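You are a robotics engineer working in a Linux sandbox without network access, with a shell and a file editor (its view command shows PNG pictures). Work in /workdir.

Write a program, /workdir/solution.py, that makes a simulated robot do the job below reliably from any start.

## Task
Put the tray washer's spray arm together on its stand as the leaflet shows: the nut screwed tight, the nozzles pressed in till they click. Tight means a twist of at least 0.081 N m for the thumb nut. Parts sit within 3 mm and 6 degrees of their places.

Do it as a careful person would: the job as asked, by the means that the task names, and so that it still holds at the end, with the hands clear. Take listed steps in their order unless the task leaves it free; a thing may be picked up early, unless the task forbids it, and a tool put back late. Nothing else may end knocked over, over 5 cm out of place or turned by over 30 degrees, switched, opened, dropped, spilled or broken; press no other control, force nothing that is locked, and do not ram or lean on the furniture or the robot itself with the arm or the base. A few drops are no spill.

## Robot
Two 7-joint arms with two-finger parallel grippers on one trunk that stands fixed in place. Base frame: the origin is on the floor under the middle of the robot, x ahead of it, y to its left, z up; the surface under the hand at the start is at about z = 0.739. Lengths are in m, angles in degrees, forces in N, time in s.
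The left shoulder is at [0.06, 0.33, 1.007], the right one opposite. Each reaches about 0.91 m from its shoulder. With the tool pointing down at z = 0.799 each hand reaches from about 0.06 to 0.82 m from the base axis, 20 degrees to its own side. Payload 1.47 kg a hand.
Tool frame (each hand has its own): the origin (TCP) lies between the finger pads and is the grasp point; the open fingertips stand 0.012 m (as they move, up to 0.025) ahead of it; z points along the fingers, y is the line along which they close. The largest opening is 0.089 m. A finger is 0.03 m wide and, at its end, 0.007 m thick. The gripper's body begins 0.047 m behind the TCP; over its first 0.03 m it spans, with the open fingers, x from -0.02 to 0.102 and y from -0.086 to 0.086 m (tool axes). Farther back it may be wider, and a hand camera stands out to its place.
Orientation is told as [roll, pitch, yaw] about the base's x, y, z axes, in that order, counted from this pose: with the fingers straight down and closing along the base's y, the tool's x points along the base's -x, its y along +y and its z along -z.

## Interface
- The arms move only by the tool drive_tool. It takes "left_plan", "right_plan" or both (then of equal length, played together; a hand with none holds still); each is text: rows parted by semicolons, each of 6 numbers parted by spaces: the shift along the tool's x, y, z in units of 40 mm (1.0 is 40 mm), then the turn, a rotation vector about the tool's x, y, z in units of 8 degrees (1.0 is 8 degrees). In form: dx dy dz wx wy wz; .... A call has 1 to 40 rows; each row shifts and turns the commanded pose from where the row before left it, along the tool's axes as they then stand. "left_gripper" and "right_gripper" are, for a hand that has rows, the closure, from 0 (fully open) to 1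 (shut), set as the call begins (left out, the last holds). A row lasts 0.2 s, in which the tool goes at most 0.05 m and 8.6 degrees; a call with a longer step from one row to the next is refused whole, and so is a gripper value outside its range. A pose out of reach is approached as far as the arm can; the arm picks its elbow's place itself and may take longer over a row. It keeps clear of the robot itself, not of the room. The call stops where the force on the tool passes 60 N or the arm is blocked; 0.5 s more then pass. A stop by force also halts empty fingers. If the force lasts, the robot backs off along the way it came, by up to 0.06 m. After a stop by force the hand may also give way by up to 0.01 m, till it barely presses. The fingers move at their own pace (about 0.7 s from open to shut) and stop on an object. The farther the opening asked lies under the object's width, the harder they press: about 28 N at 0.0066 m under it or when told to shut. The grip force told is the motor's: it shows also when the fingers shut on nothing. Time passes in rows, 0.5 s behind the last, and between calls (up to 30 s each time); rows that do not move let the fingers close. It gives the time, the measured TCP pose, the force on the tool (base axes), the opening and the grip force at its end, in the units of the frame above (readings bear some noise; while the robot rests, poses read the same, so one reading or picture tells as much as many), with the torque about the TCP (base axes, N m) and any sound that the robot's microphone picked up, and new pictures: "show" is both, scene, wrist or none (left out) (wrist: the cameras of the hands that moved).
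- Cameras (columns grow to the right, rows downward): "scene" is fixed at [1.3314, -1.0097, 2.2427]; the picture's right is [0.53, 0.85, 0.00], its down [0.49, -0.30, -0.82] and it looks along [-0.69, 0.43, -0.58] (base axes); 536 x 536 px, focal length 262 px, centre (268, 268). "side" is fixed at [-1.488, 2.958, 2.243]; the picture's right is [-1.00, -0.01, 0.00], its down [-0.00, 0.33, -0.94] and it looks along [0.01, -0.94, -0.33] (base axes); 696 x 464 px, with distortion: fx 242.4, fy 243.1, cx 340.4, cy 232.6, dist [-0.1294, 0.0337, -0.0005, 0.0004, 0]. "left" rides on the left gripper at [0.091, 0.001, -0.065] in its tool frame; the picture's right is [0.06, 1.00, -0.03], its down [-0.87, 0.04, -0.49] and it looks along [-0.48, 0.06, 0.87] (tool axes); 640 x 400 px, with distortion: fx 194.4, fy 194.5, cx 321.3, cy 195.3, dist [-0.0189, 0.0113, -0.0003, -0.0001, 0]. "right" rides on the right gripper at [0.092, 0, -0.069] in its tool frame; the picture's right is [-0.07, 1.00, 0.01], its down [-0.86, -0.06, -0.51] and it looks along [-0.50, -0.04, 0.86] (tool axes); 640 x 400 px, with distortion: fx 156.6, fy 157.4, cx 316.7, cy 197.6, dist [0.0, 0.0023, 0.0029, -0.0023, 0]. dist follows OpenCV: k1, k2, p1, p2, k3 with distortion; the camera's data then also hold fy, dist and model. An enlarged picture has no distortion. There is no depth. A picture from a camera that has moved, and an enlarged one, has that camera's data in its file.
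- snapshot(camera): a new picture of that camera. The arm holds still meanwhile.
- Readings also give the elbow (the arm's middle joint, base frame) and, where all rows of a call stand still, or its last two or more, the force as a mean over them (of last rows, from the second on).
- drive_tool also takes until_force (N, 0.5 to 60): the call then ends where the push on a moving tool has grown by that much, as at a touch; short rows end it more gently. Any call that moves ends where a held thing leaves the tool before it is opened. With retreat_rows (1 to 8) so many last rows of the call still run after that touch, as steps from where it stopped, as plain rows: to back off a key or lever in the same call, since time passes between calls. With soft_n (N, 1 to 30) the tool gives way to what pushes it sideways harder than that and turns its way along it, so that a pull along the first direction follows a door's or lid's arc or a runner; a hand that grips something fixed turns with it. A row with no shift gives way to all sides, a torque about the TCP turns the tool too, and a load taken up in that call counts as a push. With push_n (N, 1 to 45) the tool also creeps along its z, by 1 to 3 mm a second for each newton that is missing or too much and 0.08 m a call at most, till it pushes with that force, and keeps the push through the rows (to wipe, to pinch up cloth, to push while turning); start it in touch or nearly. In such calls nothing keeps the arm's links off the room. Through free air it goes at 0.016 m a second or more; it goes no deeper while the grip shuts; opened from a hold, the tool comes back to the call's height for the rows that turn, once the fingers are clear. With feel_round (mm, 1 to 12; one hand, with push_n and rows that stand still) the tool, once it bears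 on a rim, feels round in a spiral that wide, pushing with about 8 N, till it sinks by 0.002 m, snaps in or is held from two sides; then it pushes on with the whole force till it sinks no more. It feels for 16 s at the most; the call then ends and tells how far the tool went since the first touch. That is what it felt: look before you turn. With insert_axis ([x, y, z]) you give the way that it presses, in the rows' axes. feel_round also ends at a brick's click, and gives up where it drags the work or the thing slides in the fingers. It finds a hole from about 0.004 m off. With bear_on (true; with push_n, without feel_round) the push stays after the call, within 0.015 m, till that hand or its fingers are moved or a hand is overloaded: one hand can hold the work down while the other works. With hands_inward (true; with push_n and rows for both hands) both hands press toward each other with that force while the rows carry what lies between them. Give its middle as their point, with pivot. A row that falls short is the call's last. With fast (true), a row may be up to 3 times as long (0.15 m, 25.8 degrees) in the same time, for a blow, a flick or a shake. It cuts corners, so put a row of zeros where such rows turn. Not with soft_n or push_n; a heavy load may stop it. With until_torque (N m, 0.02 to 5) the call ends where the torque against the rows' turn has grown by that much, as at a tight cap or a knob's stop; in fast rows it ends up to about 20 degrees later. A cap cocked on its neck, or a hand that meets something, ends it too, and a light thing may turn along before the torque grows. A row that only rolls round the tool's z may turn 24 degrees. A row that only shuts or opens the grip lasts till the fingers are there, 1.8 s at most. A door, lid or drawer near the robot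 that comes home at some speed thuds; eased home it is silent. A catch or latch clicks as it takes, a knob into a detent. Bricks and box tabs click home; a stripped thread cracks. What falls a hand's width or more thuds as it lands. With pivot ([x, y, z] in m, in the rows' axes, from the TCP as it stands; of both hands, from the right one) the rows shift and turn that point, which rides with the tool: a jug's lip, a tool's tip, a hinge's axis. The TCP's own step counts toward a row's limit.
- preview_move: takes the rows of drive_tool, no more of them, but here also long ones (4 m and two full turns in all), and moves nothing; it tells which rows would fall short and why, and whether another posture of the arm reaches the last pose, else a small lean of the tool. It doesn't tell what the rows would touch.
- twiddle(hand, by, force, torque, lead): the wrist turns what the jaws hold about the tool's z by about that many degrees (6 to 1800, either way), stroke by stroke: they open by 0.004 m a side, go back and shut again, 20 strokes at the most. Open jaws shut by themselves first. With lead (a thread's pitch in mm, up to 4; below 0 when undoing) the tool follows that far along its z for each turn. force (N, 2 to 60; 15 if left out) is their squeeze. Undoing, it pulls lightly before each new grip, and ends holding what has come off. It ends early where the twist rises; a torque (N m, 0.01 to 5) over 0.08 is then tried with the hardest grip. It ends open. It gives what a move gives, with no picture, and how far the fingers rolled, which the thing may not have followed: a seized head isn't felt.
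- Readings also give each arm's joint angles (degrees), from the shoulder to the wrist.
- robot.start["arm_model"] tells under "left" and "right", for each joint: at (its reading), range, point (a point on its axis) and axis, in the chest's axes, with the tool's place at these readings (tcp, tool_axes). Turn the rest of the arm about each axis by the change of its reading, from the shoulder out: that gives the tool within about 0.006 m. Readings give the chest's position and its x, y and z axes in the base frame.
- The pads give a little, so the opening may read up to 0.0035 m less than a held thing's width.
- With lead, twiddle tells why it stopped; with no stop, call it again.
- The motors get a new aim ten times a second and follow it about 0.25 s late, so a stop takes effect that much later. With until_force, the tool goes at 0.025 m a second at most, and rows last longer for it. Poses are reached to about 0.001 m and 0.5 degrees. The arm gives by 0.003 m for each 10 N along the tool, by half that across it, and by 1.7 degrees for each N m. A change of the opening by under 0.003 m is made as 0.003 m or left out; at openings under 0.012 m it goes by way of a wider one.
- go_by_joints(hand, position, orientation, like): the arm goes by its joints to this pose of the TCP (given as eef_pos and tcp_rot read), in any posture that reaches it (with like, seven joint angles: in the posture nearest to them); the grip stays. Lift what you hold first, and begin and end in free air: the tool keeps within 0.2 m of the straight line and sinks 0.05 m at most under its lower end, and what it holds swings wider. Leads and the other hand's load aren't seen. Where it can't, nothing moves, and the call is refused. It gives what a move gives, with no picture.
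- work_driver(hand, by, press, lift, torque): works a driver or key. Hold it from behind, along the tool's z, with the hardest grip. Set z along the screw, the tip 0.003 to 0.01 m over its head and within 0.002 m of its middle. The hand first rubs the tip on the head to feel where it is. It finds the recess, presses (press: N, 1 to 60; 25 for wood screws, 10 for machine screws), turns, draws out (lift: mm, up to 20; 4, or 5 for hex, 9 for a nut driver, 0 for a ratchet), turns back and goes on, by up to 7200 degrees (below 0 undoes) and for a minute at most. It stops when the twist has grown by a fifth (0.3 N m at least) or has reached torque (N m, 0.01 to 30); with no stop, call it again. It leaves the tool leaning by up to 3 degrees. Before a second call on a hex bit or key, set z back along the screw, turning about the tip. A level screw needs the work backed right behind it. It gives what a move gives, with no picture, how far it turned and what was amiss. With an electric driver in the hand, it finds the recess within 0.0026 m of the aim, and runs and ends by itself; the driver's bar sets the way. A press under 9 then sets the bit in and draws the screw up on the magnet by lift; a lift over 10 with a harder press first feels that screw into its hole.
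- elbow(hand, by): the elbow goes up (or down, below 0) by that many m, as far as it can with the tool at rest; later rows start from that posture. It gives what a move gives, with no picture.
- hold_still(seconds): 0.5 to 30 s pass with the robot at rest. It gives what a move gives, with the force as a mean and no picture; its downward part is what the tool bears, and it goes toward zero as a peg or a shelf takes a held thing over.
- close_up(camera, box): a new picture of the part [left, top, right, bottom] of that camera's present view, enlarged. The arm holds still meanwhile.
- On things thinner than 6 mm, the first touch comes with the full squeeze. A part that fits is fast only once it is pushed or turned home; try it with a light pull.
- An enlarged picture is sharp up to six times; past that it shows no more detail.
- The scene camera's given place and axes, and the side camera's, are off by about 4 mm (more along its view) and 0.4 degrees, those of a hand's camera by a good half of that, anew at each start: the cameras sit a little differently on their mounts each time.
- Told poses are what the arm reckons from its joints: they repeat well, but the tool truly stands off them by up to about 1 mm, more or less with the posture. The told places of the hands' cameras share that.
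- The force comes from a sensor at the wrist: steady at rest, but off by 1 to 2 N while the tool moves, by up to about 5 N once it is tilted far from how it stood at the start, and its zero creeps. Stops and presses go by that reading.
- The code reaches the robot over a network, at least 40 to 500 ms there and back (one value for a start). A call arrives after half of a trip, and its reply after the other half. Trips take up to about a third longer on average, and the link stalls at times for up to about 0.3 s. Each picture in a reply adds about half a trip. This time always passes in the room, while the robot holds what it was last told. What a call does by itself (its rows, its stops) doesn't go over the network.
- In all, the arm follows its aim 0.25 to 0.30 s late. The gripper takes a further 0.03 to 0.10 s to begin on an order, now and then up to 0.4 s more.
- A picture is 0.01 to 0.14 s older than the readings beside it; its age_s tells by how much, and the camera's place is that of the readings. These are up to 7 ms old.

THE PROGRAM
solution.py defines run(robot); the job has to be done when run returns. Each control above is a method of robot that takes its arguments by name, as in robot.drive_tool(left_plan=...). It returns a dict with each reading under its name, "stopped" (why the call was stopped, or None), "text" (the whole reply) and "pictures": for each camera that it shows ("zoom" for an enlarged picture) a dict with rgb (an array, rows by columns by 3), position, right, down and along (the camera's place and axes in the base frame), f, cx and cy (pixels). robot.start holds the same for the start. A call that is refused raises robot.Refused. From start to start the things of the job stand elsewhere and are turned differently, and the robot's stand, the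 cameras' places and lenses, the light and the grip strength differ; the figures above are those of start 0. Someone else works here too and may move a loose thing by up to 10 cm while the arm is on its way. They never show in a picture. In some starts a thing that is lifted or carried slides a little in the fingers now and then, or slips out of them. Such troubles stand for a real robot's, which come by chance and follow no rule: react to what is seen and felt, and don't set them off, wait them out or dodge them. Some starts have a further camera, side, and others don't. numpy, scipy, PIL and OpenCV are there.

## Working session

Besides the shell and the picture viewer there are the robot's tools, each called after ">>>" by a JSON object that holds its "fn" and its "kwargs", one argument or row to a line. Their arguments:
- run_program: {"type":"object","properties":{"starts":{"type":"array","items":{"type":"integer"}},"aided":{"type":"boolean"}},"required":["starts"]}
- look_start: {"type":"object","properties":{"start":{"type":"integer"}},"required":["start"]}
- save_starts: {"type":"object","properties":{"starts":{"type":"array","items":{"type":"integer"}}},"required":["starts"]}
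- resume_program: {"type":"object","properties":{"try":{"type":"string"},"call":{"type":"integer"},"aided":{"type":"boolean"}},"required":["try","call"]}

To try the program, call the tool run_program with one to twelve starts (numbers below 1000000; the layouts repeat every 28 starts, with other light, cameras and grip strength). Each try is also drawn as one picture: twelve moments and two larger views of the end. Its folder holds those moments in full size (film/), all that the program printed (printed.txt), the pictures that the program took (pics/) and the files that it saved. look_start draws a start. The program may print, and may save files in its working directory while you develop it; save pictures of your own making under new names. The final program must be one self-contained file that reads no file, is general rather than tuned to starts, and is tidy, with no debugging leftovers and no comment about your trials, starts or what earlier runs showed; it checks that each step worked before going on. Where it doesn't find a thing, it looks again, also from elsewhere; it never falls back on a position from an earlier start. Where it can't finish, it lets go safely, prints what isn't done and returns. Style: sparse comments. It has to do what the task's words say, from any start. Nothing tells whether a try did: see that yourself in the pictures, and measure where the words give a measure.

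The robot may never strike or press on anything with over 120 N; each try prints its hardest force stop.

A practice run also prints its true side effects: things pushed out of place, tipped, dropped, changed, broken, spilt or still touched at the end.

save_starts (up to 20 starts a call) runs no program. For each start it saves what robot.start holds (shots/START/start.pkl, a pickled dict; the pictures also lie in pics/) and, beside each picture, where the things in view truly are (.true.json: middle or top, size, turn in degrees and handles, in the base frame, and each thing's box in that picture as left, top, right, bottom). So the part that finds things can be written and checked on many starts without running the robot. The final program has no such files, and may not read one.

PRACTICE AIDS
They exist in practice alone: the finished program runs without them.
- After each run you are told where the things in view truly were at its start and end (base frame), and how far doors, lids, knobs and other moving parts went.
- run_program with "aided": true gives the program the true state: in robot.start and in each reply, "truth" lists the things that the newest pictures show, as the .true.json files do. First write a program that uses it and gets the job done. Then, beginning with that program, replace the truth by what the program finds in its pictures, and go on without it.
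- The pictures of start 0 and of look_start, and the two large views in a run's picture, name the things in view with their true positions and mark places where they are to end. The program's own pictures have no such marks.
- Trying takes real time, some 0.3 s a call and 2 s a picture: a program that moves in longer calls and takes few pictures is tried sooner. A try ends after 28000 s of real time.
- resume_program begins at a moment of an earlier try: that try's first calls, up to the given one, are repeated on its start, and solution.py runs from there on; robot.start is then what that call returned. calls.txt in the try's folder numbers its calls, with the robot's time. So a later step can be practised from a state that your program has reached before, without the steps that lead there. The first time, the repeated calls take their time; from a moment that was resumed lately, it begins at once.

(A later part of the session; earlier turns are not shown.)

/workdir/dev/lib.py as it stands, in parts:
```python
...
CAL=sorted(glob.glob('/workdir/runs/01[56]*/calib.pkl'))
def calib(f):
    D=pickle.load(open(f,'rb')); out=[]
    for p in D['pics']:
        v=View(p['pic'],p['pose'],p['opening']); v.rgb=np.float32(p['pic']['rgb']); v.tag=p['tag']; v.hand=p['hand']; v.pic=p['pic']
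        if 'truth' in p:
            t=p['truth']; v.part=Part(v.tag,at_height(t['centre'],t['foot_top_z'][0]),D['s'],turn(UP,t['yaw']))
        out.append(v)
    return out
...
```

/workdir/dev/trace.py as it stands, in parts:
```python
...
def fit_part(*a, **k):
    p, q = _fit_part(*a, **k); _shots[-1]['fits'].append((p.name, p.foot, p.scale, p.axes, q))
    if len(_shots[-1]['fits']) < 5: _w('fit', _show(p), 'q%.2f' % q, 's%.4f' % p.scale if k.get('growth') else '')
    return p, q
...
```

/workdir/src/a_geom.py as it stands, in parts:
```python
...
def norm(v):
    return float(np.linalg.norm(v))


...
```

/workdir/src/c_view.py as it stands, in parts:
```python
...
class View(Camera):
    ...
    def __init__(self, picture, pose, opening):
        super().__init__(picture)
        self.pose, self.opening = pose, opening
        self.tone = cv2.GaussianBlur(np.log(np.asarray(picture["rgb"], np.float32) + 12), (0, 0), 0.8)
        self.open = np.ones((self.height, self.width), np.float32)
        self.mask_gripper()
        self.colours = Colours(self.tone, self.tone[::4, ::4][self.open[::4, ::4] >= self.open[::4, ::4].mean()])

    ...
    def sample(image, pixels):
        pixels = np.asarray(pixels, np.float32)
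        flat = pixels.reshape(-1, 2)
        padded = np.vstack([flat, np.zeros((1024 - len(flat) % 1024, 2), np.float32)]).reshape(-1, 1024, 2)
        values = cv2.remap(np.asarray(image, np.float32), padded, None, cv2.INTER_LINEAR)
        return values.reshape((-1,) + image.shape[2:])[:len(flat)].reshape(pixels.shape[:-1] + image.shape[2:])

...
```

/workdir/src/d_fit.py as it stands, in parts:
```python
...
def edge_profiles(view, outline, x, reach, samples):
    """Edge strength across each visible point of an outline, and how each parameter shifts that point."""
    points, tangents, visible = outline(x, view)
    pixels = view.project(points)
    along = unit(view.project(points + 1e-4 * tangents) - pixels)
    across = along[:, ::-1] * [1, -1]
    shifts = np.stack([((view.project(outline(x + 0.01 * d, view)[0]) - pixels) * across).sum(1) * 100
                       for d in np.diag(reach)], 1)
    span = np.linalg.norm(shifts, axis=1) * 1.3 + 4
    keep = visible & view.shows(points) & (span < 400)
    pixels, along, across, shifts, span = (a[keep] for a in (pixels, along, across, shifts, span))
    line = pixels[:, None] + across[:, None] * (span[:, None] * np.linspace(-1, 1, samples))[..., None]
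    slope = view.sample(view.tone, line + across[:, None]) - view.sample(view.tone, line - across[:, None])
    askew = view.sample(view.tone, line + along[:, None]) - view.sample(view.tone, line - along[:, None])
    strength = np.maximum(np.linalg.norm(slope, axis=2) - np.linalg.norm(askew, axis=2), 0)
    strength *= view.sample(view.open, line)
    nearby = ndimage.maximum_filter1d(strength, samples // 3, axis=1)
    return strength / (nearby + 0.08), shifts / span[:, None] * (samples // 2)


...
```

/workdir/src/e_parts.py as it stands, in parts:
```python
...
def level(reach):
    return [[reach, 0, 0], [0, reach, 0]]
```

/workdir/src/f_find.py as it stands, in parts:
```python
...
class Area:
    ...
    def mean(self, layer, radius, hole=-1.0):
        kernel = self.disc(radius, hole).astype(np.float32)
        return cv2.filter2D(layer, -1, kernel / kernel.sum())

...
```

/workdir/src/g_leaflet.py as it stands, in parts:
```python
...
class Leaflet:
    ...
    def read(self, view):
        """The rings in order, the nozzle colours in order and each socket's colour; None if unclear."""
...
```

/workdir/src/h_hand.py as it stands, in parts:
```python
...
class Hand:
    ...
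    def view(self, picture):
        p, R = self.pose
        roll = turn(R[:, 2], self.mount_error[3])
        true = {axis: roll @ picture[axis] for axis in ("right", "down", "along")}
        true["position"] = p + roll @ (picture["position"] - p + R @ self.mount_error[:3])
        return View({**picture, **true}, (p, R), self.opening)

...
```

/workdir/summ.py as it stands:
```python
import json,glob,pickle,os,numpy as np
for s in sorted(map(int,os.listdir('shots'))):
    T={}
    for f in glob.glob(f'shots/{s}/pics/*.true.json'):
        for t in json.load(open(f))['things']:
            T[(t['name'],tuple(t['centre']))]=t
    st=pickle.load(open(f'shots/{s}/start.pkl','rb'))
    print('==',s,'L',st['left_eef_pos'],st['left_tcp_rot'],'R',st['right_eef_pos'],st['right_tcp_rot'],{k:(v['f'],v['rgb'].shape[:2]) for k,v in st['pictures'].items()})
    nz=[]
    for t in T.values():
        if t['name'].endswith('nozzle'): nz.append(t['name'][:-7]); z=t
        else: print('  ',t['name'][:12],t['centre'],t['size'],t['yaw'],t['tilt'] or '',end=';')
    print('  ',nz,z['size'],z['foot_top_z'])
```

```bash
cd /workdir && cat dev/lib.py dev/plan.py; cat /tmp/t.py; cat /tmp/scale.py; ls runs | tail -30; nproc; python3 summ.py 2>/dev/null | head -40
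```

```text
import glob,pickle,re,sys,time
for _f in sorted(glob.glob('/workdir/src/*.py')): exec(compile(open(_f).read(),_f,'exec'))
from PIL import Image
np.set_printoptions(precision=4,suppress=True,linewidth=160)
def tool_of(read,h):
    return np.array(read[h+'_eef_pos']),Rotation.from_euler('xyz',read[h+'_tcp_rot'],degrees=True).as_matrix()@TOOL_DOWN,read[h+'_width']
SURV={int(re.search(r'start(\d+)',f).group(1)):f for f in sorted(glob.glob('/workdir/runs/01[34]*/survey.pkl'))}
def survey(n):
    D=pickle.load(open(SURV[n],'rb')); V={}
    for p in D['pics']:
        if p['cam'] in('scene','side'): continue
        h=p['cam'] if p['cam']!='zoom' else p['tag'][4:]
        t=tool_of(p['read'],h); v=View(p['pic'],t[:2],t[2]); v.rgb=np.float32(p['pic']['rgb']); v.hand=h; v.read=p['read']; V[(p['tag'] if p['cam']!='zoom' else p['tag'][:4])+h[0].upper()]=v
    T={}
    for t in D['truth']: T.setdefault(t['name'],[]).append(t)
    return V,T,D
def mont(ims,cols,name='/workdir/pics/a.png',scale=1):
    ims=[Image.fromarray(np.clip(i,0,255).astype(np.uint8)) for i in ims]
    ims=[i.resize((int(i.width*scale),int(i.height*scale)),Image.LANCZOS) for i in ims]
    w=max(i.width for i in ims);h=max(i.height for i in ims)
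    M=Image.new('RGB',(w*cols,h*((len(ims)+cols-1)//cols)))
    for k,i in enumerate(ims): M.paste(i,(k%cols*w,k//cols*h))
    M.save(name)
def label(im,t):
    im=np.ascontiguousarray(np.clip(im,0,255).astype(np.uint8)); cv2.putText(im,str(t),(3,16),0,0.55,(255,0,255),2); return im
import json
def load(f,shift=(0,0,0)):
    c=json.load(open(f+'.json')); c['rgb']=np.array(Image.open(f+'.png').convert('RGB'))
    v=View(c,(np.array([0,0,9.]),np.eye(3)),0.089); v.rgb=np.float32(c['rgb']); return v
def draw(v,*outs,gain=1.3,k=1):
    im=np.ascontiguousarray(np.clip(v.rgb*gain,0,255).astype(np.uint8)); im=cv2.resize(im,None,fx=k,fy=k)
    for o in outs:
        if isinstance(o,Part): o=o.outline(v)
        for u in v.project(o[0])[np.broadcast_to(o[2],len(o[0]))]:
            if abs(u).max()<2000: cv2.circle(im,tuple(np.round(((u+.5)*k-.5)*16).astype(int)),20,(255,0,255),-1,cv2.LINE_AA,4)
    return im
CAL=sorted(glob.glob('/workdir/runs/01[56]*/calib.pkl'))
def calib(f):
    D=pickle.load(open(f,'rb')); out=[]
    for p in D['pics']:
        v=View(p['pic'],p['pose'],p['opening']); v.rgb=np.float32(p['pic']['rgb']); v.tag=p['tag']; v.hand=p['hand']; v.pic=p['pic']
        if 'truth' in p:
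            t=p['truth']; v.part=Part(v.tag,at_height(t['centre'],t['foot_top_z'][0]),D['s'],turn(UP,t['yaw']))
        out.append(v)
    return out
def snap(v,o,rng=5):
    P,Tn,vis=o; px=v.project(P); al=unit(v.project(P+1e-4*Tn)-px); ac=al[:,::-1]*[1,-1]
    t=np.linspace(-rng,rng,8*rng+1); line=px[:,None]+ac[:,None]*t[None,:,None]
    g=np.linalg.norm(sum(v.sample(v.tone,line+ac[:,None]+al[:,None]*k)-v.sample(v.tone,line-ac[:,None]+al[:,None]*k) for k in(-2,0,2)),axis=2)/3
    i=g.argmax(1); ok=vis&v.shows(P)&(g.max(1)>.06)&(i>0)&(i<len(t)-1)&v.frames(P,rng+4)
    return np.where(ok)[0],line[np.arange(len(i)),i][ok],ac[ok]
def shots(run):
    d=glob.glob('/workdir/runs/'+run)[0]; out={}
    fs=sorted(f for f in glob.glob(d+'/pics/*.png') if '/000_' not in f); S=pickle.load(open(d+'/shots.pkl','rb'))
    for s,f in zip(S,fs): s['file']=f; out[s['n']]=s
    return out
def shot(s):
    rgb=np.array(Image.open(s['file']).convert('RGB')); v=View({**s['pic'],'rgb':rgb},s['pose'],s['opening']); v.rgb=np.float32(rgb); v.s=s
    v.fits=[Part(*f[:4]) for f in s['fits']]; return v
exec(open('/workdir/dev/lib.py').read())
NM={'yellow':'yellow bearing ring','black':'black bearing ring','green':'thumb nut','red':'red nozzle','blue':'blue nozzle','bar':'spray arm'}
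def fake(n):
    import os,types
    V,T,D=survey(n); R=types.SimpleNamespace(start={**D['start'],'pictures':{p['cam']:p['pic'] for p in D['pics'] if p['tag']=='start'}})
    J=Job(R); t=T['spindle stand'][0]; J.table=t['foot_top_z'][0]; J.scale=T['spray arm'][0]['size'][0]/.34
    J.stand=Part('stand',at_height(t['centre'],J.table),J.scale); c=f'/tmp/fake{n}.pkl'
    if not os.path.exists(c):
        vs=[V[k] for k in V if k[:3] in('yaw','zoo')]; J.leaflet=Leaflet.spot(vs,J.table)
        pickle.dump((J.leaflet.pose,spot_clutter([J.unblocked(v) for v in vs],J.table)),open(c,'wb'))
    lp,cl=pickle.load(open(c,'rb')); J.leaflet=Leaflet(*lp,J.table); J.clutter=balls(cl,.02)
    J.loose=[J.lying_at(k,t['centre']).moved(rotation=turn(UP,t['yaw']*(k=='bar'))) for k,nm in NM.items() for t in T[nm]]
    J.take_stock([],None,[]); return J
def sh(c): return '%.1f'%c[0]+('' if c[1] is None else ' %s l%d'%(c[1][0].name[0],c[1][2]))
if __name__=='__main__':
  for n in (list(map(int,sys.argv[1:])) or SURV):
    J=fake(n); o=f'{n%28:2d} '; t0=time.time()
    rings=['yellow','black'] if J.leaflet.foot[0]<.7 else ['black','yellow']
    for name in (rings[0],'bar',rings[1],'green'):
        seats=J.bar_seats() if name=='bar' else [(0,J.spindle_seat(name))]
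        p=[q for q in J.loose if q.name==name][0]; c=J.choose_grasp(p,seats); o+=f'{name} {sh(c)}'
        if name=='bar':
            r=J.plan_rake(p,seats,c[0])
            if r:
                J.loose.remove(p); p=r.bar_at(1); J.loose.append(p); c=J.choose_grasp(p,seats); o+=f' RAKE {r.hand.name[0]} {r.distance:.3f} {r.degrees} {r.leans} -> {sh(c)}'
        seat=min(seats,key=lambda s:s[0])[1]
        if c[1]: h,y,l=c[1]; seat=J.choose_setting(h,p.carried(grasp_pose(p,y,l),ORIGIN),seats)[1][0]
        if name=='bar': o+=' yaw %.0f'%bearing(seat.axes[:,0])
        J.loose.remove(p); J.mounted.append(seat); o+=' | '
    for name,x in [('blue',x) for x in SOCKETS[1:5]]+[('red',x) for x in SOCKETS[::5]]:
        b=J.bar(); seat=Part(name,b.at([x,0,9.5]),J.scale,b.axes)
        c,p=min(((J.choose_grasp(p,[(0,seat)]),p) for p in J.loose if p.name==name),key=lambda a:a[0][0]); o+=sh(c)+', '
        J.loose.remove(p); J.mounted.append(seat)
    print(o,'%.0fs'%(time.time()-t0),flush=True)
__name__='x'; exec(open('/workdir/dev/plan.py').read())
def low(R,opening):
    tip=tip_length(opening); return min((R[2]@[x,y,tip]) for x in(-.015,.015) for y in(-opening/2-.007,opening/2+.007))
for n in (34,38,42,45,47,49,52,35,32,36,46,50):
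    J=fake(n); b=[p for p in J.loose if p.kind=='bar'][0]; ob=J.obstacles(b)
    for h in J.hands:
        A=[];Dd=[]
        for x in (-155,-120,-60,0,60,120,155):
          for yaw in J.yaws(b):
            for lean in (-50,-40,-30,-20,-10,0,12,25):
              for side in (-15,-8,0,8,15):
                R=tool_axes(yaw,lean,side); p=b.at([x,0,0])-R@[0.01*np.clip(lean/25,-1,1),0,.024]; p[2]=J.table+.002-low(R,.04)
                c=h.strain([(p,R),(p+UP*.03,R)],ob,J.table,.045)
                if c<np.inf: A.append((round(c+abs(lean)/15+abs(side)/6,1),x,lean,side))
          out=b.axes[:,1]*np.sign(b.axes[:,1]@(b.foot-h.arm.shoulder))
          for dy in range(-60,61,15):
            for lean in range(-55,0,5):
                R=tool_axes(bearing(out)+180+dy,lean); c=b.at([x,0,12])+out*(b.width/2+.004+.0075*np.tan(np.radians(-lean))+.0075*abs(np.sin(np.radians(dy))))
                p=c-R@[-.015,0,.025]; c=h.strain([(p,R),(p+UP*.03,R)],ob,J.table,0)
                if c<np.inf: Dd.append((round(c+abs(lean)/15,1),x,lean,dy))
        print(n%28,h.name,'A',[tuple(map(float,a)) for a in sorted(A)[:2]],'D',[tuple(map(float,a)) for a in sorted(Dd)[:2]])
exec(open('/workdir/dev/lib.py').read())
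def go(vs,st,s_true):
    a,b=[fit_part([v],fit_part([v],st,np.eye(3)*.012)[0],np.eye(3)*.003) for v in vs]
    k=norm(vs[0].origin-vs[1].origin)/norm(a[0].middle-vs[0].origin-b[0].middle+vs[1].origin)
    print('%.4f %.4f'%(k*st.scale,s_true),'%.2f %.2f'%(a[1],b[1]),(vs[1].origin+(b[0].foot-vs[1].origin)*k-st.foot)*1e3)
for r,c,s in (('017_start1',[.679,.051,.7385],1.053),('017_start34',[.572,-.069,.7426],1.029)):
    S=shots(r); go([shot(S[31]),shot(S[33])],Part('stand',c,s*1.01),s)
for fn in CAL:
  A=calib(fn)
  for h in HANDS:
    vs=[v for v in A if v.hand==h and v.tag=='stand']
    for a,b in zip(vs,vs[1:]):
        if norm(a.pose[1]-b.pose[1])<.05: go([a,b],a.part,a.part.scale)
008_start1
009_start1
010_start1
012_start16
012_start6
013_start28
013_start29
013_start31
013_start32
013_start34
013_start35
013_start36
013_start38
013_start39
014_start42
014_start44
014_start45
014_start46
014_start47
014_start49
014_start50
014_start52
014_start55
015_start1
015_start34
015_start46
015_start50
016_start50
017_start1
017_start34
2
== 0 L [0.4392, 0.1446, 1.0451] [-0.1, -0.1, -0.1] R [0.4256, -0.1817, 1.0522] [0.0, 0.0, 0.1] {'scene': (262.3, (536, 536)), 'right': (156.6, (400, 640)), 'left': (194.4, (400, 640)), 'side': (242.4, (464, 696))}
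   spindle stan [0.709, 0.075, 0.787] [0.17, 0.17, 0.096] -90.0 ;   black bearin [0.878, 0.375, 0.744] [0.032, 0.031, 0.01] -89.0 ;   yellow beari [0.766, 0.298, 0.744] [0.032, 0.031, 0.01] -95.0 ;   spray arm [0.523, 0.222, 0.749] [0.34, 0.035, 0.019] -81.0 ;   thumb nut [0.75, -0.086, 0.747] [0.028, 0.028, 0.015] -99.0 ;   nozzle holde [0.578, -0.218, 0.748] [0.142, 0.094, 0.017] -83.0 ;   ['red', 'blue', 'blue', 'blue', 'blue', 'red'] [0.018, 0.018, 0.026] [0.746, 0.772]
== 1 L [0.4162, 0.2024, 1.0268] [0.0, 0.0, 0.0] R [0.402, -0.2295, 1.0929] [0.1, -0.1, 0.0] {'scene': (282.9, (536, 536)), 'right': (196.7, (400, 640)), 'left': (292.4, (400, 640)), 'side': (236.8, (464, 696))}
   spindle stan [0.679, 0.051, 0.789] [0.179, 0.179, 0.101] -88.0 ;   black bearin [0.766, -0.118, 0.744] [0.034, 0.032, 0.011] -79.0 ;   yellow beari [0.688, 0.319, 0.744] [0.034, 0.032, 0.011] -59.0 ;   spray arm [0.469, 0.272, 0.749] [0.357, 0.037, 0.02] -106.0 ;   thumb nut [0.664, 0.199, 0.747] [0.03, 0.03, 0.016] -65.0 ;   nozzle holde [0.574, -0.256, 0.748] [0.149, 0.099, 0.018] -53.0 ;   ['red', 'blue', 'blue', 'blue', 'blue', 'red'] [0.019, 0.019, 0.028] [0.746, 0.774]
== 3 L [0.3817, 0.0854, 1.0907] [0.1, 0.0, 0.0] R [0.4224, -0.2993, 1.0965] [0.0, 0.0, 0.0] {'scene': (224.9, (536, 536)), 'right': (192.2, (400, 640)), 'left': (185.8, (400, 640)), 'side': (359.7, (464, 696))}
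   spindle stan [0.717, -0.049, 0.788] [0.174, 0.174, 0.098] -69.0 ;   black bearin [0.705, 0.153, 0.744] [0.033, 0.031, 0.011] -84.0 ;   yellow beari [0.71, -0.235, 0.744] [0.033, 0.031, 0.011] -61.0 ;   spray arm [0.483, 0.135, 0.748] [0.348, 0.036, 0.02] -89.0 ;   thumb nut [0.684, 0.241, 0.746] [0.029, 0.029, 0.015] -61.0 ;   nozzle holde [0.563, -0.208, 0.747] [0.145, 0.097, 0.017] -68.0 ;   ['red', 'blue', 'blue', 'blue', 'blue', 'red'] [0.018, 0.018, 0.027] [0.745, 0.772]
== 4 L [0.346, 0.1837, 1.1183] [0.0, 0.0, 0.0] R [0.4639, -0.1733, 1.0467] [0.0, 0.0, 0.0] {'scene': (247.2, (536, 536)), 'right': (192.3, (400, 640)), 'left': (169.6, (400, 640)), 'side': (329.0, (464, 696))}
   spindle stan [0.652, 0.0, 0.796] [0.172, 0.172, 0.097] 81.0 ;   yellow beari [0.652, -0.304, 0.753] [0.032, 0.031, 0.011] 35.0 ;   black bearin [0.558, -0.26, 0.753] [0.032, 0.031, 0.011] 81.0 ;   spray arm [0.794, -0.283, 0.758] [0.344, 0.035, 0.02] 84.0 ;   thumb nut [0.566, 0.128, 0.755] [0.029, 0.029, 0.015] 98.0 ;   leaflet [0.405, 0.083, 0.883] [0.429, 0.197, 0.271] 84.0 ;   citric acid  [0.345, -0.497, 0.772] [0.133, 0.081, 0.048] 119.0 ;   ['red', 'blue', 'blue', 'blue', 'blue', 'red'] [0.018, 0.018, 0.027] [0.754, 0.781]
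== 6 L [0.3469, 0.1812, 1.1138] [0.0, 0.0, 0.0] R [0.3668, -0.1366, 1.0889] [-0.1, -0.1, 0.0] {'scene': (257.6, (536, 536)), 'right': (214.8, (400, 640)), 'left': (165.5, (400, 640))}
   spindle stan [0.572, -0.068, 0.792] [0.175, 0.175, 0.099] 88.0 ;   yellow beari [0.581, -0.183, 0.748] [0.033, 0.031, 0.011] 0.0 ;   black bearin [0.501, -0.302, 0.748] [0.033, 0.031, 0.011] 75.0 ;   spray arm [0.874, -0.127, 0.753] [0.35, 0.036, 0.02] 103.0 ;   thumb nut [0.503, 0.205, 0.75] [0.029, 0.029, 0.016] 99.0 ;   leaflet [0.392, -0.082, 0.872] [0.41, 0.188, 0.259] 96.0 ;   descaling ba [0.369, 0.421, 0.784] [0.203, 0.203, 0.083] 131.0 ;   ['red', 'blue', 'blue', 'blue', 'blue', 'red'] [0.018, 0.018, 0.027] [0.749, 0.777]
== 7 L [0.3934, 0.2438, 1.056] [0.0, 0.0, -0.1] R [0.3831, -0.0811, 1.0904] [0.0, 0.0, 0.0] {'scene': (224.9, (536, 536)), 'right': (177.4, (400, 640)), 'left': (225.0, (400, 640)), 'side': (225.1, (464, 696))}
   spindle stan [0.588, -0.028, 0.783] [0.175, 0.175, 0.099] 127.0 ;   yellow beari [0.677, -0.267, 0.739] [0.033, 0.031, 0.011] 55.0 ;   black bearin [0.604, -0.312, 0.739] [0.033, 0.031, 0.011] 82.0 ;   spray arm [0.855, -0.169, 0.744] [0.35, 0.036, 0.02] 57.0 ;   thumb nut [0.55, 0.23, 0.741] [0.029, 0.029, 0.016] 102.0 ;   leaflet [0.337, 0.002, 0.863] [0.408, 0.187, 0.258] 89.0 ;   descaling ba [0.31, 0.479, 0.778] [0.21, 0.21, 0.09] 121.0 ;   nozzle holde [0.683, 0.231, 0.742] [0.146, 0.097, 0.017] 66.0 ;   ['red', 'blue', 'blue', 'blue', 'blue', 'red'] [0.018, 0.018, 0.027] [0.74, 0.768]
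== 8 L [0.4069, 0.2197, 1.0458] [0.0, 0.0, 0.0] R [0.4484, -0.1122, 1.0366] [-0.1, 0.1, 0.1] {'scene': (238.6, (536, 536)), 'right': (187.7, (400, 640)), 'left': (257.8, (400, 640)), 'side': (260.5, (464, 696))}
   spindle stan [0.642, 0.012, 0.798] [0.178, 0.178, 0.101] 91.0 ;   yellow beari [0.594, -0.153, 0.753] [0.034, 0.032, 0.011] 108.0 ;   black bearin [0.627, -0.384, 0.753] [0.034, 0.032, 0.011] 75.0 ;   spray arm [0.845, -0.173, 0.757] [0.357, 0.037, 0.02] 102.0 ;   thumb nut [0.599, 0.239, 0.755] [0.03, 0.03, 0.016] 65.0 ;   leaflet [0.417, 0.089, 0.87] [0.39, 0.179, 0.246] 79.0 ;   descaling ba [0.41, 0.462, 0.792] [0.212, 0.212, 0.089] 134.0 ;   nozzle holde [0.698, 0.219, 0.756] [0.149, 0.099, 0.018] 56.0 ;   citric acid  [0.29, -0.413, 0.772] [0.13, 0.081, 0.048] 97.0 ;   ['red', 'blue', 'blue', 'blue', 'blue', 'red'] [0.019, 0.019, 0.028] [0.754, 0.782]
== 10 L [0.4028, 0.2284, 1.0467] [-0.1, 0.0, 0.0] R [0.4561, -0.1849, 1.0221] [0.0, 0.0, 0.0] {'scene': (224.9, (536, 536)), 'right': (192.4, (400, 640)), 'left': (215.0, (400, 640)), 'side': (370.5, (464, 696))}
   spindle stan [0.629, -0.024, 0.785] [0.168, 0.168, 0.095] 76.0 ;   yellow beari [0.673, -0.18, 0.743] [0.032, 0.03, 0.01] 94.0 ;   black bearin [0.639, -0.285, 0.743] [0.032, 0.03, 0.01] 79.0 ;   spray arm [0.825, -0.151, 0.747] [0.336, 0.035, 0.019] 86.0 ;   thumb nut [0.566, 0.1, 0.745] [0.028, 0.028, 0.015] 116.0 ;   leaflet [0.429, -0.118, 0.868] [0.413, 0.19, 0.261] 93.0 ;   descaling ba [0.337, 0.392, 0.779] [0.194, 0.194, 0.082] 129.0 ;   citric acid  [0.382, -0.435, 0.801] [0.126, 0.092, 0.053] 45.0 90;   nozzle holde [0.728, 0.175, 0.746] [0.14, 0.093, 0.017] 92.0 ;   ['red', 'blue', 'blue', 'blue', 'blue', 'red'] [0.018, 0.018, 0.026] [0.744, 0.77]
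== 11 L [0.3302, 0.6257, 1.1011] [0.0, 0.0, 0.0] R [0.4263, -0.1803, 1.0796] [0.1, 0.0, -0.1] {'scene': (224.9, (536, 536)), 'right': (191.0, (400, 640)), 'left': (210.9, (400, 640)), 'side': (259.4, (464, 696))}
   spindle stan [0.618, -0.047, 0.795] [0.166, 0.166, 0.094] 91.0 ;   yellow beari [0.596, -0.472, 0.753] [0.031, 0.03, 0.01] 104.0 ;   black bearin [0.644, -0.233, 0.753] [0.031, 0.03, 0.01] 50.0 ;   spray arm [0.739, -0.311, 0.757] [0.332, 0.034, 0.019] 92.0 ;   thumb nut [0.556, 0.126, 0.755] [0.028, 0.028, 0.015] 50.0 ;   leaflet [0.408, -0.038, 0.873] [0.397, 0.182, 0.251] 89.0 ;   descaling ba [0.42, 0.371, 0.789] [0.196, 0.196, 0.082] 68.0 ;   ['red', 'blue', 'blue', 'blue', 'blue', 'red'] [0.018, 0.018, 0.026] [0.754, 0.78]
== 12 L [0.3709, 0.2771, 1.0912] [0.0, 0.1, 0.0] R [0.4042, -0.5354, 1.1162] [-0.2, -0.2, 0.1] {'scene': (224.9, (536, 536)), 'right': (180.9, (400, 640)), 'left': (198.1, (400, 640)), 'side': (305.0, (464, 696))}
   spindle stan [0.6, -0.02, 0.797] [0.175, 0.175, 0.099] 83.0 ;   yellow beari [0.652, -0.132, 0.753] [0.033, 0.031, 0.011] 80.0 ;   black bearin [0.581, -0.276, 0.753] [0.033, 0.031, 0.011] 104.0 ;   spray arm [0.823, -0.132, 0.758] [0.35, 0.036, 0.02] 84.0 ;   thumb nut [0.452, 0.226, 0.755] [0.029, 0.029, 0.016] 92.0 ;   descaling ba [0.303, 0.427, 0.791] [0.227, 0.227, 0.086] 44.0 ;   citric acid  [0.297, -0.449, 0.79] [0.132, 0.084, 0.051] 45.0 90;   nozzle holde [0.562, 0.311, 0.756] [0.146, 0.097, 0.018] 95.0 ;   ['red', 'blue', 'blue', 'blue', 'blue', 'red'] [0.018, 0.018, 0.027] [0.754, 0.782]
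== 14 L [0.3506, 0.1743, 1.1076] [0.0, 0.0, -0.1] R [0.4048, -0.2242, 1.0901] [0.0, 0.0, -0.1] {'scene': (237.2, (536, 536)), 'right': (186.6, (400, 640)), 'left': (201.3, (400, 640)), 'side': (285.3, (464, 696))}
   spindle stan [0.619, -0.113, 0.784] [0.175, 0.175, 0.099] 93.0 ;   yellow beari [0.496, -0.321, 0.739] [0.033, 0.032, 0.011] 87.0 ;   black bearin [0.598, -0.401, 0.739] [0.033, 0.032, 0.011] 60.0 ;   spray arm [0.881, -0.298, 0.744] [0.351, 0.036, 0.02] 99.0 ;   thumb nut [0.583, 0.003, 0.742] [0.029, 0.029, 0.016] 93.0 ;   leaflet [0.392, -0.055, 0.858] [0.393, 0.18, 0.248] 99.0 ;   descaling ba [0.35, 0.288, 0.774] [0.196, 0.196, 0.08] 41.0 ;   ['red', 'blue', 'blue', 'blue', 'blue', 'red'] [0.019, 0.019, 0.027] [0.741, 0.768]
== 16 L [0.3817, 0.0878, 1.1189] [0.0, 0.0, 0.0] R [0.412, -0.2108, 1.0421] [0.1, -0.1, 0.1] {'scene': (238.8, (536, 536)), 'right': (176.7, (400, 640)), 'left': (301.6, (400, 640)), 'side': (244.6, (464, 696))}
   spindle stan [0.739, 0.03, 0.786] [0.174, 0.174, 0.098] -93.0 ;   yellow beari [0.753, 0.309, 0.742] [0.033, 0.031, 0.011] -105.0 ;   black bearin [0.699, -0.26, 0.742] [0.033, 0.031, 0.011] -118.0 ;   spray arm [0.537, 0.162, 0.746] [0.348, 0.036, 0.02] -111.0 ;   thumb nut [0.77, 0.238, 0.744] [0.029, 0.029, 0.015] -89.0 ;   nozzle holde [0.597, -0.209, 0.745] [0.145, 0.097, 0.017] -119.0 ;   ['red', 'blue', 'blue', 'blue', 'blue', 'red'] [0.018, 0.018, 0.027] [0.743, 0.77]
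== 17 L [0.3116, 0.6415, 1.1044] [0.0, 0.0, 0.0] R [0.4438, -0.1315, 1.0282] [0.0, 0.0, -0.1] {'scene': (224.9, (536, 536)), 'right': (188.4, (400, 640)), 'left': (239.5, (400, 640)), 'side': (296.0, (464, 696))}
   spindle stan [0.683, 0.024, 0.792] [0.169, 0.169, 0.095] 102.0 ;   yellow beari [0.704, -0.18, 0.749] [0.032, 0.03, 0.01] 50.0 ;   black bearin [0.65, -0.341, 0.749] [0.032, 0.03, 0.01] 78.0 ;   spray arm [0.875, -0.198, 0.754] [0.338, 0.035, 0.019] 124.0 ;   thumb nut [0.599, 0.186, 0.752] [0.028, 0.028, 0.015] 78.0 ;   leaflet [0.445, -0.016, 0.875] [0.415, 0.19, 0.262] 87.0 ;   descaling ba [0.355, 0.478, 0.788] [0.202, 0.202, 0.086] 71.0 ;   ['red', 'blue', 'blue', 'blue', 'blue', 'red'] [0.018, 0.018, 0.026] [0.751, 0.777]
== 18 L [0.3811, 0.2636, 1.1062] [0.1, 0.0, 0.0] R [0.4472, -0.1193, 1.0572] [0.0, -0.1, 0.1] {'scene': (245.9, (536, 536)), 'right': (266.7, (400, 640)), 'left': (204.1, (400, 640))}
   spindle stan [0.574, 0.046, 0.787] [0.172, 0.172, 0.097] 73.0 ;   yellow beari [0.691, -0.186, 0.744] [0.032, 0.031, 0.011] 66.0 ;   black bearin [0.528, 0.21, 0.744] [0.032, 0.031, 0.011] 122.0 ;   spray arm [0.802, -0.108, 0.748] [0.344, 0.035, 0.02] 77.0 ;   thumb nut [0.69, -0.312, 0.746] [0.029, 0.029, 0.015] 91.0 ;   leaflet [0.319, 0.011, 0.861] [0.389, 0.178, 0.245] 93.0 ;   descaling ba [0.403, 0.517, 0.779] [0.225, 0.225, 0.081] 66.0 ;   nozzle holde [0.649, 0.258, 0.747] [0.143, 0.096, 0.017] 126.0 ;   ['red', 'blue', 'blue', 'blue', 'blue', 'red'] [0.018, 0.018, 0.027] [0.745, 0.772]
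== 19 L [0.4522, 0.3755, 1.056] [0.0, 0.1, 0.0] R [0.4571, -0.0742, 1.0328] [0.0, 0.0, 0.0] {'scene': (224.9, (536, 536)), 'right': (175.1, (400, 640)), 'left': (193.9, (400, 640)), 'side': (326.4, (464, 696))}
   spindle stan [0.65, 0.046, 0.79] [0.168, 0.168, 0.095] 103.0 ;   yellow beari [0.695, -0.165, 0.748] [0.032, 0.03, 0.01] 104.0 ;   black bearin [0.717, -0.239, 0.748] [0.032, 0.03, 0.01] 74.0 ;   spray arm [0.84, -0.056, 0.752] [0.335, 0.034, 0.019] 86.0 ;   thumb nut [0.581, 0.196, 0.75] [0.028, 0.028, 0.015] 100.0 ;   leaflet [0.406, -0.013, 0.882] [0.439, 0.201, 0.278] 93.0 ;   descaling ba [0.452, 0.522, 0.785] [0.2, 0.2, 0.084] 35.0 ;   nozzle holde [0.735, 0.322, 0.751] [0.14, 0.093, 0.017] 135.0 ;   citric acid  [0.429, -0.456, 0.813] [0.14, 0.09, 0.048] 2.0 90;   ['red', 'blue', 'blue', 'blue', 'blue', 'red'] [0.018, 0.018, 0.026] [0.749, 0.775]
== 21 L [0.384, 0.2583, 1.072] [0.0, 0.0, 0.0] R [0.4552, -0.0825, 1.0265] [0.0, 0.0, 0.0] {'scene': (224.9, (536, 536)), 'right': (300.2, (400, 640)), 'left': (190.4, (400, 640)), 'side': (357.3, (464, 696))}
   spindle stan [0.573, 0.099, 0.78] [0.169, 0.169, 0.095] 88.0 ;   yellow beari [0.687, -0.319, 0.737] [0.032, 0.03, 0.01] 80.0 ;   black bearin [0.537, -0.227, 0.737] [0.032, 0.03, 0.01] 81.0 ;   spray arm [0.856, -0.082, 0.742] [0.337, 0.035, 0.019] 66.0 ;   thumb nut [0.558, 0.238, 0.74] [0.028, 0.028, 0.015] 101.0 ;   leaflet [0.344, 0.005, 0.861] [0.406, 0.186, 0.257] 98.0 ;   descaling ba [0.326, 0.544, 0.779] [0.209, 0.209, 0.093] 61.0 ;   citric acid  [0.347, -0.394, 0.756] [0.122, 0.091, 0.047] 106.0 ;   ['red', 'blue', 'blue', 'blue', 'blue', 'red'] [0.018, 0.018, 0.026] [0.739, 0.765]
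== 22 L [0.4239, 0.1858, 1.0533] [0.0, 0.0, 0.0] R [0.3689, -0.1323, 1.0745] [-0.1, 0.1, 0.0] {'scene': (224.9, (536, 536)), 'right': (199.8, (400, 640)), 'left': (276.4, (400, 640)), 'side': (268.5, (464, 696))}
   spindle stan [0.583, -0.082, 0.788] [0.174, 0.174, 0.099] 82.0 ;   yellow beari [0.624, -0.33, 0.744] [0.033, 0.031, 0.011] 68.0 ;   black bearin [0.522, -0.29, 0.744] [0.033, 0.031, 0.011] 111.0 ;   spray arm [0.828, -0.228, 0.749] [0.349, 0.036, 0.02] 91.0 ;   thumb nut [0.566, 0.126, 0.747] [0.029, 0.029, 0.015] 98.0 ;   leaflet [0.381, 0.069, 0.864] [0.394, 0.181, 0.249] 80.0 ;   descaling ba [0.358, 0.401, 0.785] [0.196, 0.196, 0.091] 124.0 ;   nozzle holde [0.68, 0.123, 0.748] [0.145, 0.097, 0.017] 69.0 ;   citric acid  [0.318, -0.451, 0.764] [0.139, 0.083, 0.05] 60.0 ;   ['red', 'blue', 'blue', 'blue', 'blue', 'red'] [0.018, 0.018, 0.027] [0.746, 0.773]
== 24 L [0.3994, 0.2333, 1.0876] [0.1, 0.0, -0.1] R [0.4463, -0.1233, 1.0486] [0.0, 0.0, -0.1] {'scene': (249.8, (536, 536)), 'right': (176.6, (400, 640)), 'left': (191.3, (400, 640)), 'side': (295.1, (464, 696))}
   spindle stan [0.569, -0.088, 0.789] [0.168, 0.168, 0.095] 111.0 ;   yellow beari [0.587, -0.326, 0.747] [0.032, 0.03, 0.01] 114.0 ;   black bearin [0.635, -0.304, 0.747] [0.032, 0.03, 0.01] 118.0 ;   spray arm [0.852, -0.125, 0.751] [0.336, 0.035, 0.019] 63.0 ;   thumb nut [0.522, 0.171, 0.749] [0.028, 0.028, 0.015] 68.0 ;   leaflet [0.358, -0.023, 0.87] [0.404, 0.185, 0.255] 87.0 ;   descaling ba [0.358, 0.414, 0.786] [0.22, 0.22, 0.088] 62.0 ;   nozzle holde [0.67, 0.173, 0.75] [0.14, 0.093, 0.017] 72.0 ;   citric acid  [0.353, -0.448, 0.766] [0.129, 0.09, 0.048] 64.0 ;   ['red', 'blue', 'blue', 'blue', 'blue', 'red'] [0.018, 0.018, 0.026] [0.748, 0.775]
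== 25 L [0.3807, 0.2631, 1.0728] [0.0, 0.1, 0.0] R [0.434, -0.3297, 1.0727] [0.0, 0.0, 0.0] {'scene': (230.4, (536, 536)), 'right': (198.5, (400, 640)), 'left': (157.8, (400, 640)), 'side': (232.1, (464, 696))}
   spindle stan [0.575, -0.001, 0.788] [0.178, 0.178, 0.101] 124.0 ;   yellow beari [0.54, -0.403, 0.743] [0.034, 0.032, 0.011] 88.0 ;   black bearin [0.66, -0.19, 0.743] [0.034, 0.032, 0.011] 111.0 ;   spray arm [0.765, -0.256, 0.748] [0.357, 0.037, 0.02] 83.0 ;   thumb nut [0.582, 0.203, 0.746] [0.03, 0.03, 0.016] 119.0 ;   leaflet [0.327, 0.036, 0.872] [0.425, 0.195, 0.268] 92.0 ;   citric acid  [0.297, -0.492, 0.762] [0.135, 0.09, 0.047] 82.0 ;   descaling ba [0.349, 0.504, 0.778] [0.201, 0.201, 0.08] 84.0 ;   ['red', 'blue', 'blue', 'blue', 'blue', 'red'] [0.019, 0.019, 0.028] [0.745, 0.773]
== 27 L [0.3762, 0.1088, 1.1089] [0.0, 0.0, 0.0] R [0.3923, -0.2463, 1.1115] [0.0, 0.1, -0.2] {'scene': (247.2, (536, 536)), 'right': (181.1, (400, 640)), 'left': (195.5, (400, 640)), 'side': (298.2, (464, 696))}
   spindle stan [0.687, -0.005, 0.797] [0.173, 0.173, 0.098] -83.0 ;   black bearin [0.792, 0.299, 0.753] [0.033, 0.031, 0.011] -119.0 ;   yellow beari [0.731, 0.197, 0.753] [0.033, 0.031, 0.011] -126.0 ;   spray arm [0.614, 0.309, 0.758] [0.346, 0.036, 0.02] -94.0 ;   thumb nut [0.76, -0.182, 0.756] [0.029, 0.029, 0.015] -109.0 ;   nozzle holde [0.597, -0.165, 0.757] [0.144, 0.096, 0.017] -66.0 ;   ['red', 'blue', 'blue', 'blue', 'blue', 'red'] [0.018, 0.018, 0.027] [0.755, 0.782]
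```

View /workdir/start0/pics/000_scene.png

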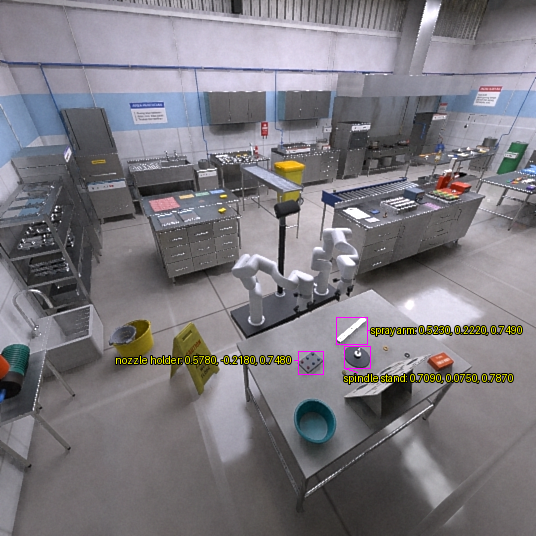

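```bash
cd /workdir && cat runs/017_start1/log.txt | tail -40 | cut -c1-220; ls runs/017_start1
```

```text
The above exception was the direct cause of the following exception:

Traceback (most recent call last):
  File "solution.py", line 1522, in run
    try: _run(robot)
         ~~~~^^^^^^^
  File "solution.py", line 1446, in run
    Job(robot).assemble()
    ~~~~~~~~~~~~~~~~~~~^^
  File "solution.py", line 1434, in assemble
    self.thread(name)
    ~~~~~~~~~~~^^^^^^
  File "solution.py", line 1478, in g
    try: r = fn(*a, **k)
             ~~^^^^^^^^^
  File "solution.py", line 1375, in thread
    seat, home = self.present(hand, seats)
                 ~~~~~~~~~~~~^^^^^^^^^^^^^
  File "solution.py", line 1478, in g
    try: r = fn(*a, **k)
             ~~^^^^^^^^^
  File "solution.py", line 1324, in present
    self.bring(hand, raised(pose, self.entry(seat) + 0.02))
    ~~~~~~~~~~^^^^^^^^^^^^^^^^^^^^^^^^^^^^^^^^^^^^^^^^^^^^^
  File "solution.py", line 945, in bring
    hand.travel(pose, np.vstack([self.obstacles(), self.other(hand).solid()]), self.table)
    ~~~~~~~~~~~^^^^^^^^^^^^^^^^^^^^^^^^^^^^^^^^^^^^^^^^^^^^^^^^^^^^^^^^^^^^^^^^^^^^^^^^^^^
  File "solution.py", line 904, in travel
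    self.swing(pose, joints)
    ~~~~~~~~~~^^^^^^^^^^^^^^
  File "solution.py", line 893, in swing
    reply = self.rig.call("go_by_joints", hand=self.name, position=pose[0].tolist(),
  File "solution.py", line 1490, in _traced
    r = _call(self, control, **k); _n[0] += 1
  File "solution.py", line 696, in call
    raise Trouble(f"{control} was refused: {refusal}") from refusal
<run_path>.Trouble: go_by_joints was refused: it found no way there; nothing moved

mount ['[-0.04 1.43 -4.8 0.1]', '[2.28 -3.44 -3.15 0.14]']
calls.txt
film
film.png
log.txt
pics
printed.txt
shots.pkl
solution.py
```

```bash
cd /workdir && grep -n -B40 '!!' runs/017_start1/log.txt | cut -c1-200 | head -70; tail -3 runs/017_start1/calls.txt | cut -c1-400
```

```text
32- fit <stand [679.6 51.4 789.6] y0.0 t0.0 err[0.6 0.4 0.6] tt0> q0.48 s1.0526
33- > measure_stand 
34-  #29 t36 go_by r  p[520.1 -550.1 1120] r[0 -0 155] F[0.1 0.2 0.4] w88.8 
35-  #30 t37 go_by l  p[624.5 75.3 1024.8] r[-0 -0 -140] F[-0.4 -0.1 -0.4] w88.8 
36-  #31 close_up l
37-  #32 t40 go_by l  p[679.9 51.9 896.2] r[0 -0 -140] F[0.1 0 0.3] w88.8 
38-  #33 close_up l
39-  fit <stand [679.7 51.8 788] y0.0 t0.0 err[0.7 0.8 -1] tt0> q0.51 
40-  fit <stand [680.8 52.7 791.1] y0.0 t0.0 err[1.8 1.7 2.1] tt0> q0.55 s1.0386
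41-  fit <stand [680.6 52.5 790.4] y0.0 t0.0 err[1.6 1.5 1.4] tt0> q0.53 
42- > take_stock (10) . .
43-> read_leaflet 
44- #34 t47 go_by l  p[749.9 42.4 1070.4] r[-0 -35 1] F[0.8 -0.3 0.4] w88.8 
45- #35 close_up l
46-= read_leaflet ((black, yellow), (blue, red), (red, blue, blue, blue, blue, red)) 
47-> thread black
48- > fetch black ((0, <black [680.6 52.5 789.7] y0.0 t0.0>))
49-  #36 t49 drive r gripper=0.469 p[520 -550.1 1120] r[0 -0 155] F[-0.2 0.1 0.3] w47.1 right joints allow a turn about the tool's z of: [170.0, -170.0]
50-  #37 t52 go_by l  p[519.6 550.1 1120.1] r[-0 0 -155] F[0 0 0] w88.8 
51-  #38 t56 go_by r  p[763.3 -118.5 913.9] r[0 -12 -15] F[-0.1 0.2 0.2] w47.1 
52-  #39 t57 go_by r  p[763.9 -119.4 825.1] r[0 -12 -15] F[0.2 0 0.2] w47.1 
53-  > confirm right <black [764 -119 746] y0.0 t0.0 err[-2 -1 2] tt0>
54-   > sight right <black [764 -119 746] y0.0 t0.0 err[-2 -1 2] tt0>
55-    #40 close_up r
56-    fit <black [764.5 -117.9 746] y0.0 t0.0 err[-1.5 0.1 2] tt0> q0.61 
57-   = sight <black [764.5 -117.9 746] y0.0 t0.0 err[-1.5 0.1 2] tt0> 
58-  = confirm <black [764.5 -117.9 746] y0.0 t0.0 err[-1.5 0.1 2] tt0> 
59-  > take right <black [764.5 -117.9 746] y0.0 t0.0 err[-1.5 0.1 2] tt0> ([764.1 -117.8 769.7] y-15 l12)
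60-   #41 t59 drive r  p[763.4 -117.3 798.5] r[0 -12 -15] F[-0.1 0.1 0.4] w47.1 right joints allow a turn about the tool's z of: [340.0, -40.0]
61-   #42 t60 drive r  p[764.7 -118.4 800.3] r[0 -12 -15] F[-0.2 0 0.4] w47.1 right joints allow a turn about the tool's z of: [340.0, -40.0]
62-   #43 t62 drive r until_force=6 p[763.7 -117.3 770.1] r[0 -12 -15] F[-0.2 0.1 0.5] w47.1 right joints allow a turn about the tool's z of: [340.0, -40.0]
63-   #44 t63 drive r gripper=1 p[763.7 -117.3 770.1] r[0 -12 -15] F[0 0.2 0.5] w33.1 right joints allow a turn about the tool's z of: [340.0, -40.0]
64-   #45 t65 drive r  p[763.4 -117.7 825.6] r[0 -12 -15] F[-0.3 0 -0.1] w33.1 right joints allow a turn about the tool's z of: [340.0, -40.0]
65- = fetch right 
66- > present right ((0, <black [680.6 52.5 789.7] y0.0 t0.0>))
67-  > check_grip right
68-   #46 close_up r
69-   fit <black [765.3 -118.2 800] y-15.2 t0.0 err[-0.7 -0.2 0] tt0> q0.57 
70-   fit <black [765.1 -118.2 800.2] y-15.2 t0.3 err[-0.9 -0.2 0.2] tt0> q0.57 
71-  #47 t67 go_by r  p[763.2 -117.3 915.8] r[0 -12 -15] F[-0.1 0.4 0.6] w33.1 
72: !! present Trouble('go_by_joints was refused: it found no way there; nothing moved')
45 65.1 s drive_tool
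46 65.3 s close_up
47 66.6 s go_by_joints
```

```bash
cd /workdir && cp -r src /tmp/src_v1 && python3 - <<'E'
import re
s=open('src/c_view.py').read()
s=s.replace('''        self.tone = cv2.GaussianBlur(np.log(np.asarray(picture["rgb"], np.float32) + 12), (0, 0), 0.8)
''','''        self.image = cv2.GaussianBlur(np.asarray(picture["rgb"], np.float32) + 12, (0, 0), 0.8)
        self.tone = np.log(self.image)
''')
open('src/c_view.py','w').write(s)
s=open('src/d_fit.py').read()
s=s.replace('''    slope = view.sample(view.tone, line + across[:, None]) - view.sample(view.tone, line - across[:, None])
    askew = view.sample(view.tone, line + along[:, None]) - view.sample(view.tone, line - along[:, None])
    strength = np.maximum(np.linalg.norm(slope, axis=2) - np.linalg.norm(askew, axis=2), 0)
    strength *= view.sample(view.open, line)
''','''    usual = np.exp(view.sample(view.tone, line).mean(1, keepdims=True)) + 5
    slope, askew = (np.linalg.norm((view.sample(view.image, line + d) - view.sample(view.image, line - d)) / usual, axis=2)
                    for d in (across[:, None], along[:, None]))
    strength = np.maximum(slope - askew, 0) * (view.sample(view.open, line) > 0.99)
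''')
open('src/d_fit.py','w').write(s)
E
python3 /tmp/scale.py
cat > /tmp/size.py <<'E'
exec(open('/workdir/dev/lib.py').read())
for fn in CAL:
  A=calib(fn); o=''
  for v in A:
    if hasattr(v,'part') and v.tag!='bar':
      p,q=fit_part([v],v.part,level(.006),above=9.9 if v.part.kind=='nozzle' else -1)
      p,q=fit_part([v],p,level(.002),growth=.05,above=9.9 if v.part.kind=='nozzle' else -1)
      o+=f'{v.tag[:3]}{v.hand[0]} {100*(p.scale/v.part.scale-1):.1f}% q{q:.2f} | '
  print(fn[-22:],o)
E
python3 /tmp/size.py
```

```text
1.0495 1.0530 0.59 0.52 [ 0.908   0.9719 -0.2045]
1.0224 1.0290 0.51 0.55 [0.3466 1.7938 0.748 ]
1.0216 1.0294 0.56 0.56 [-0.3184  1.1318 -0.7248]
1.0366 1.0118 0.59 0.48 [  4.1034  -1.8831 -11.6024]
1.0064 1.0118 0.54 0.58 [-3.9811 -2.5764  3.4894]
1.0182 1.0265 0.55 0.57 [ 0.223   0.5015 -0.8914]
s/015_start1/calib.pkl stal -2.3% q0.59 | stal -2.2% q0.59 | stal -1.8% q0.64 | stal -2.2% q0.56 | yell -3.3% q0.61 | yell -2.6% q0.64 | yell -1.8% q0.62 | yell -3.0% q0.62 | grel -0.6% q0.46 | grel -1.1% q0.45 | grel -1.8% q0.56 | grel -0.8% q0.46 | star -1.9% q0.62 | blar -2.0% q0.64 | redr -1.3% q0.61 | redr -1.3% q0.60 | redr -1.2% q0.58 | redr -1.1% q0.64 | blur -1.2% q0.58 | blur -1.5% q0.59 | blur -1.3% q0.56 | blur -1.1% q0.61 | 
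/015_start34/calib.pkl stal 0.2% q0.57 | stal 1.1% q0.54 | stal 1.0% q0.59 | stal 0.6% q0.60 | stal 0.7% q0.58 | grel 2.7% q0.47 | grel 4.1% q0.48 | grel 3.8% q0.46 | redl 3.5% q0.66 | redl 3.5% q0.65 | redl 2.8% q0.62 | redl 3.2% q0.63 | blul 3.3% q0.64 | blul 3.6% q0.61 | blul 2.8% q0.61 | blul 3.4% q0.60 | star -0.9% q0.53 | star -1.0% q0.57 | star -1.1% q0.56 | star -0.8% q0.53 | star -1.1% q0.60 | star -0.9% q0.55 | yelr -1.0% q0.66 | yelr -1.1% q0.67 | yelr -0.7% q0.68 | 
/015_start46/calib.pkl stal -0.6% q0.62 | stal -0.5% q0.59 | stal -0.6% q0.54 | stal -1.0% q0.59 | stal -0.6% q0.62 | stal -0.9% q0.61 | blal -0.6% q0.62 | blal -0.4% q0.56 | blal 0.0% q0.68 | blal -0.4% q0.56 | redl 0.6% q0.67 | redl 0.4% q0.65 | redl 0.7% q0.64 | redl 0.5% q0.65 | blul 0.7% q0.64 | blul 0.6% q0.62 | blul 0.8% q0.65 | blul 0.7% q0.62 | star 0.4% q0.56 | star 0.4% q0.54 | star 1.0% q0.57 | star 1.0% q0.58 | star 1.2% q0.58 | star 1.1% q0.55 | yelr 2.7% q0.59 | yelr 2.1% q0.63 | yelr 2.8% q0.63 | yelr 2.9% q0.62 | grer 2.4% q0.46 | grer 4.5% q0.50 | grer 2.4% q0.48 | grer 2.8% q0.46 | 
/016_start50/calib.pkl stal -1.3% q0.56 | stal -1.5% q0.58 | stal -1.1% q0.61 | stal -1.3% q0.60 | grel -1.0% q0.44 | grel 0.7% q0.44 | grel 0.8% q0.44 | redl -0.6% q0.67 | redl -0.6% q0.67 | redl -0.5% q0.66 | blul -0.4% q0.64 | blul -0.6% q0.64 | blul 0.2% q0.65 | blul -0.6% q0.62 | star -1.0% q0.56 | star -1.0% q0.55 | star -1.2% q0.57 | star -1.0% q0.53 | star -1.2% q0.60 | star -1.2% q0.55 | yelr -1.1% q0.62 | yelr -1.2% q0.58 | yelr -0.9% q0.63 | blar -1.0% q0.59 | blar -1.8% q0.55 | blar -1.2% q0.61 | 
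```

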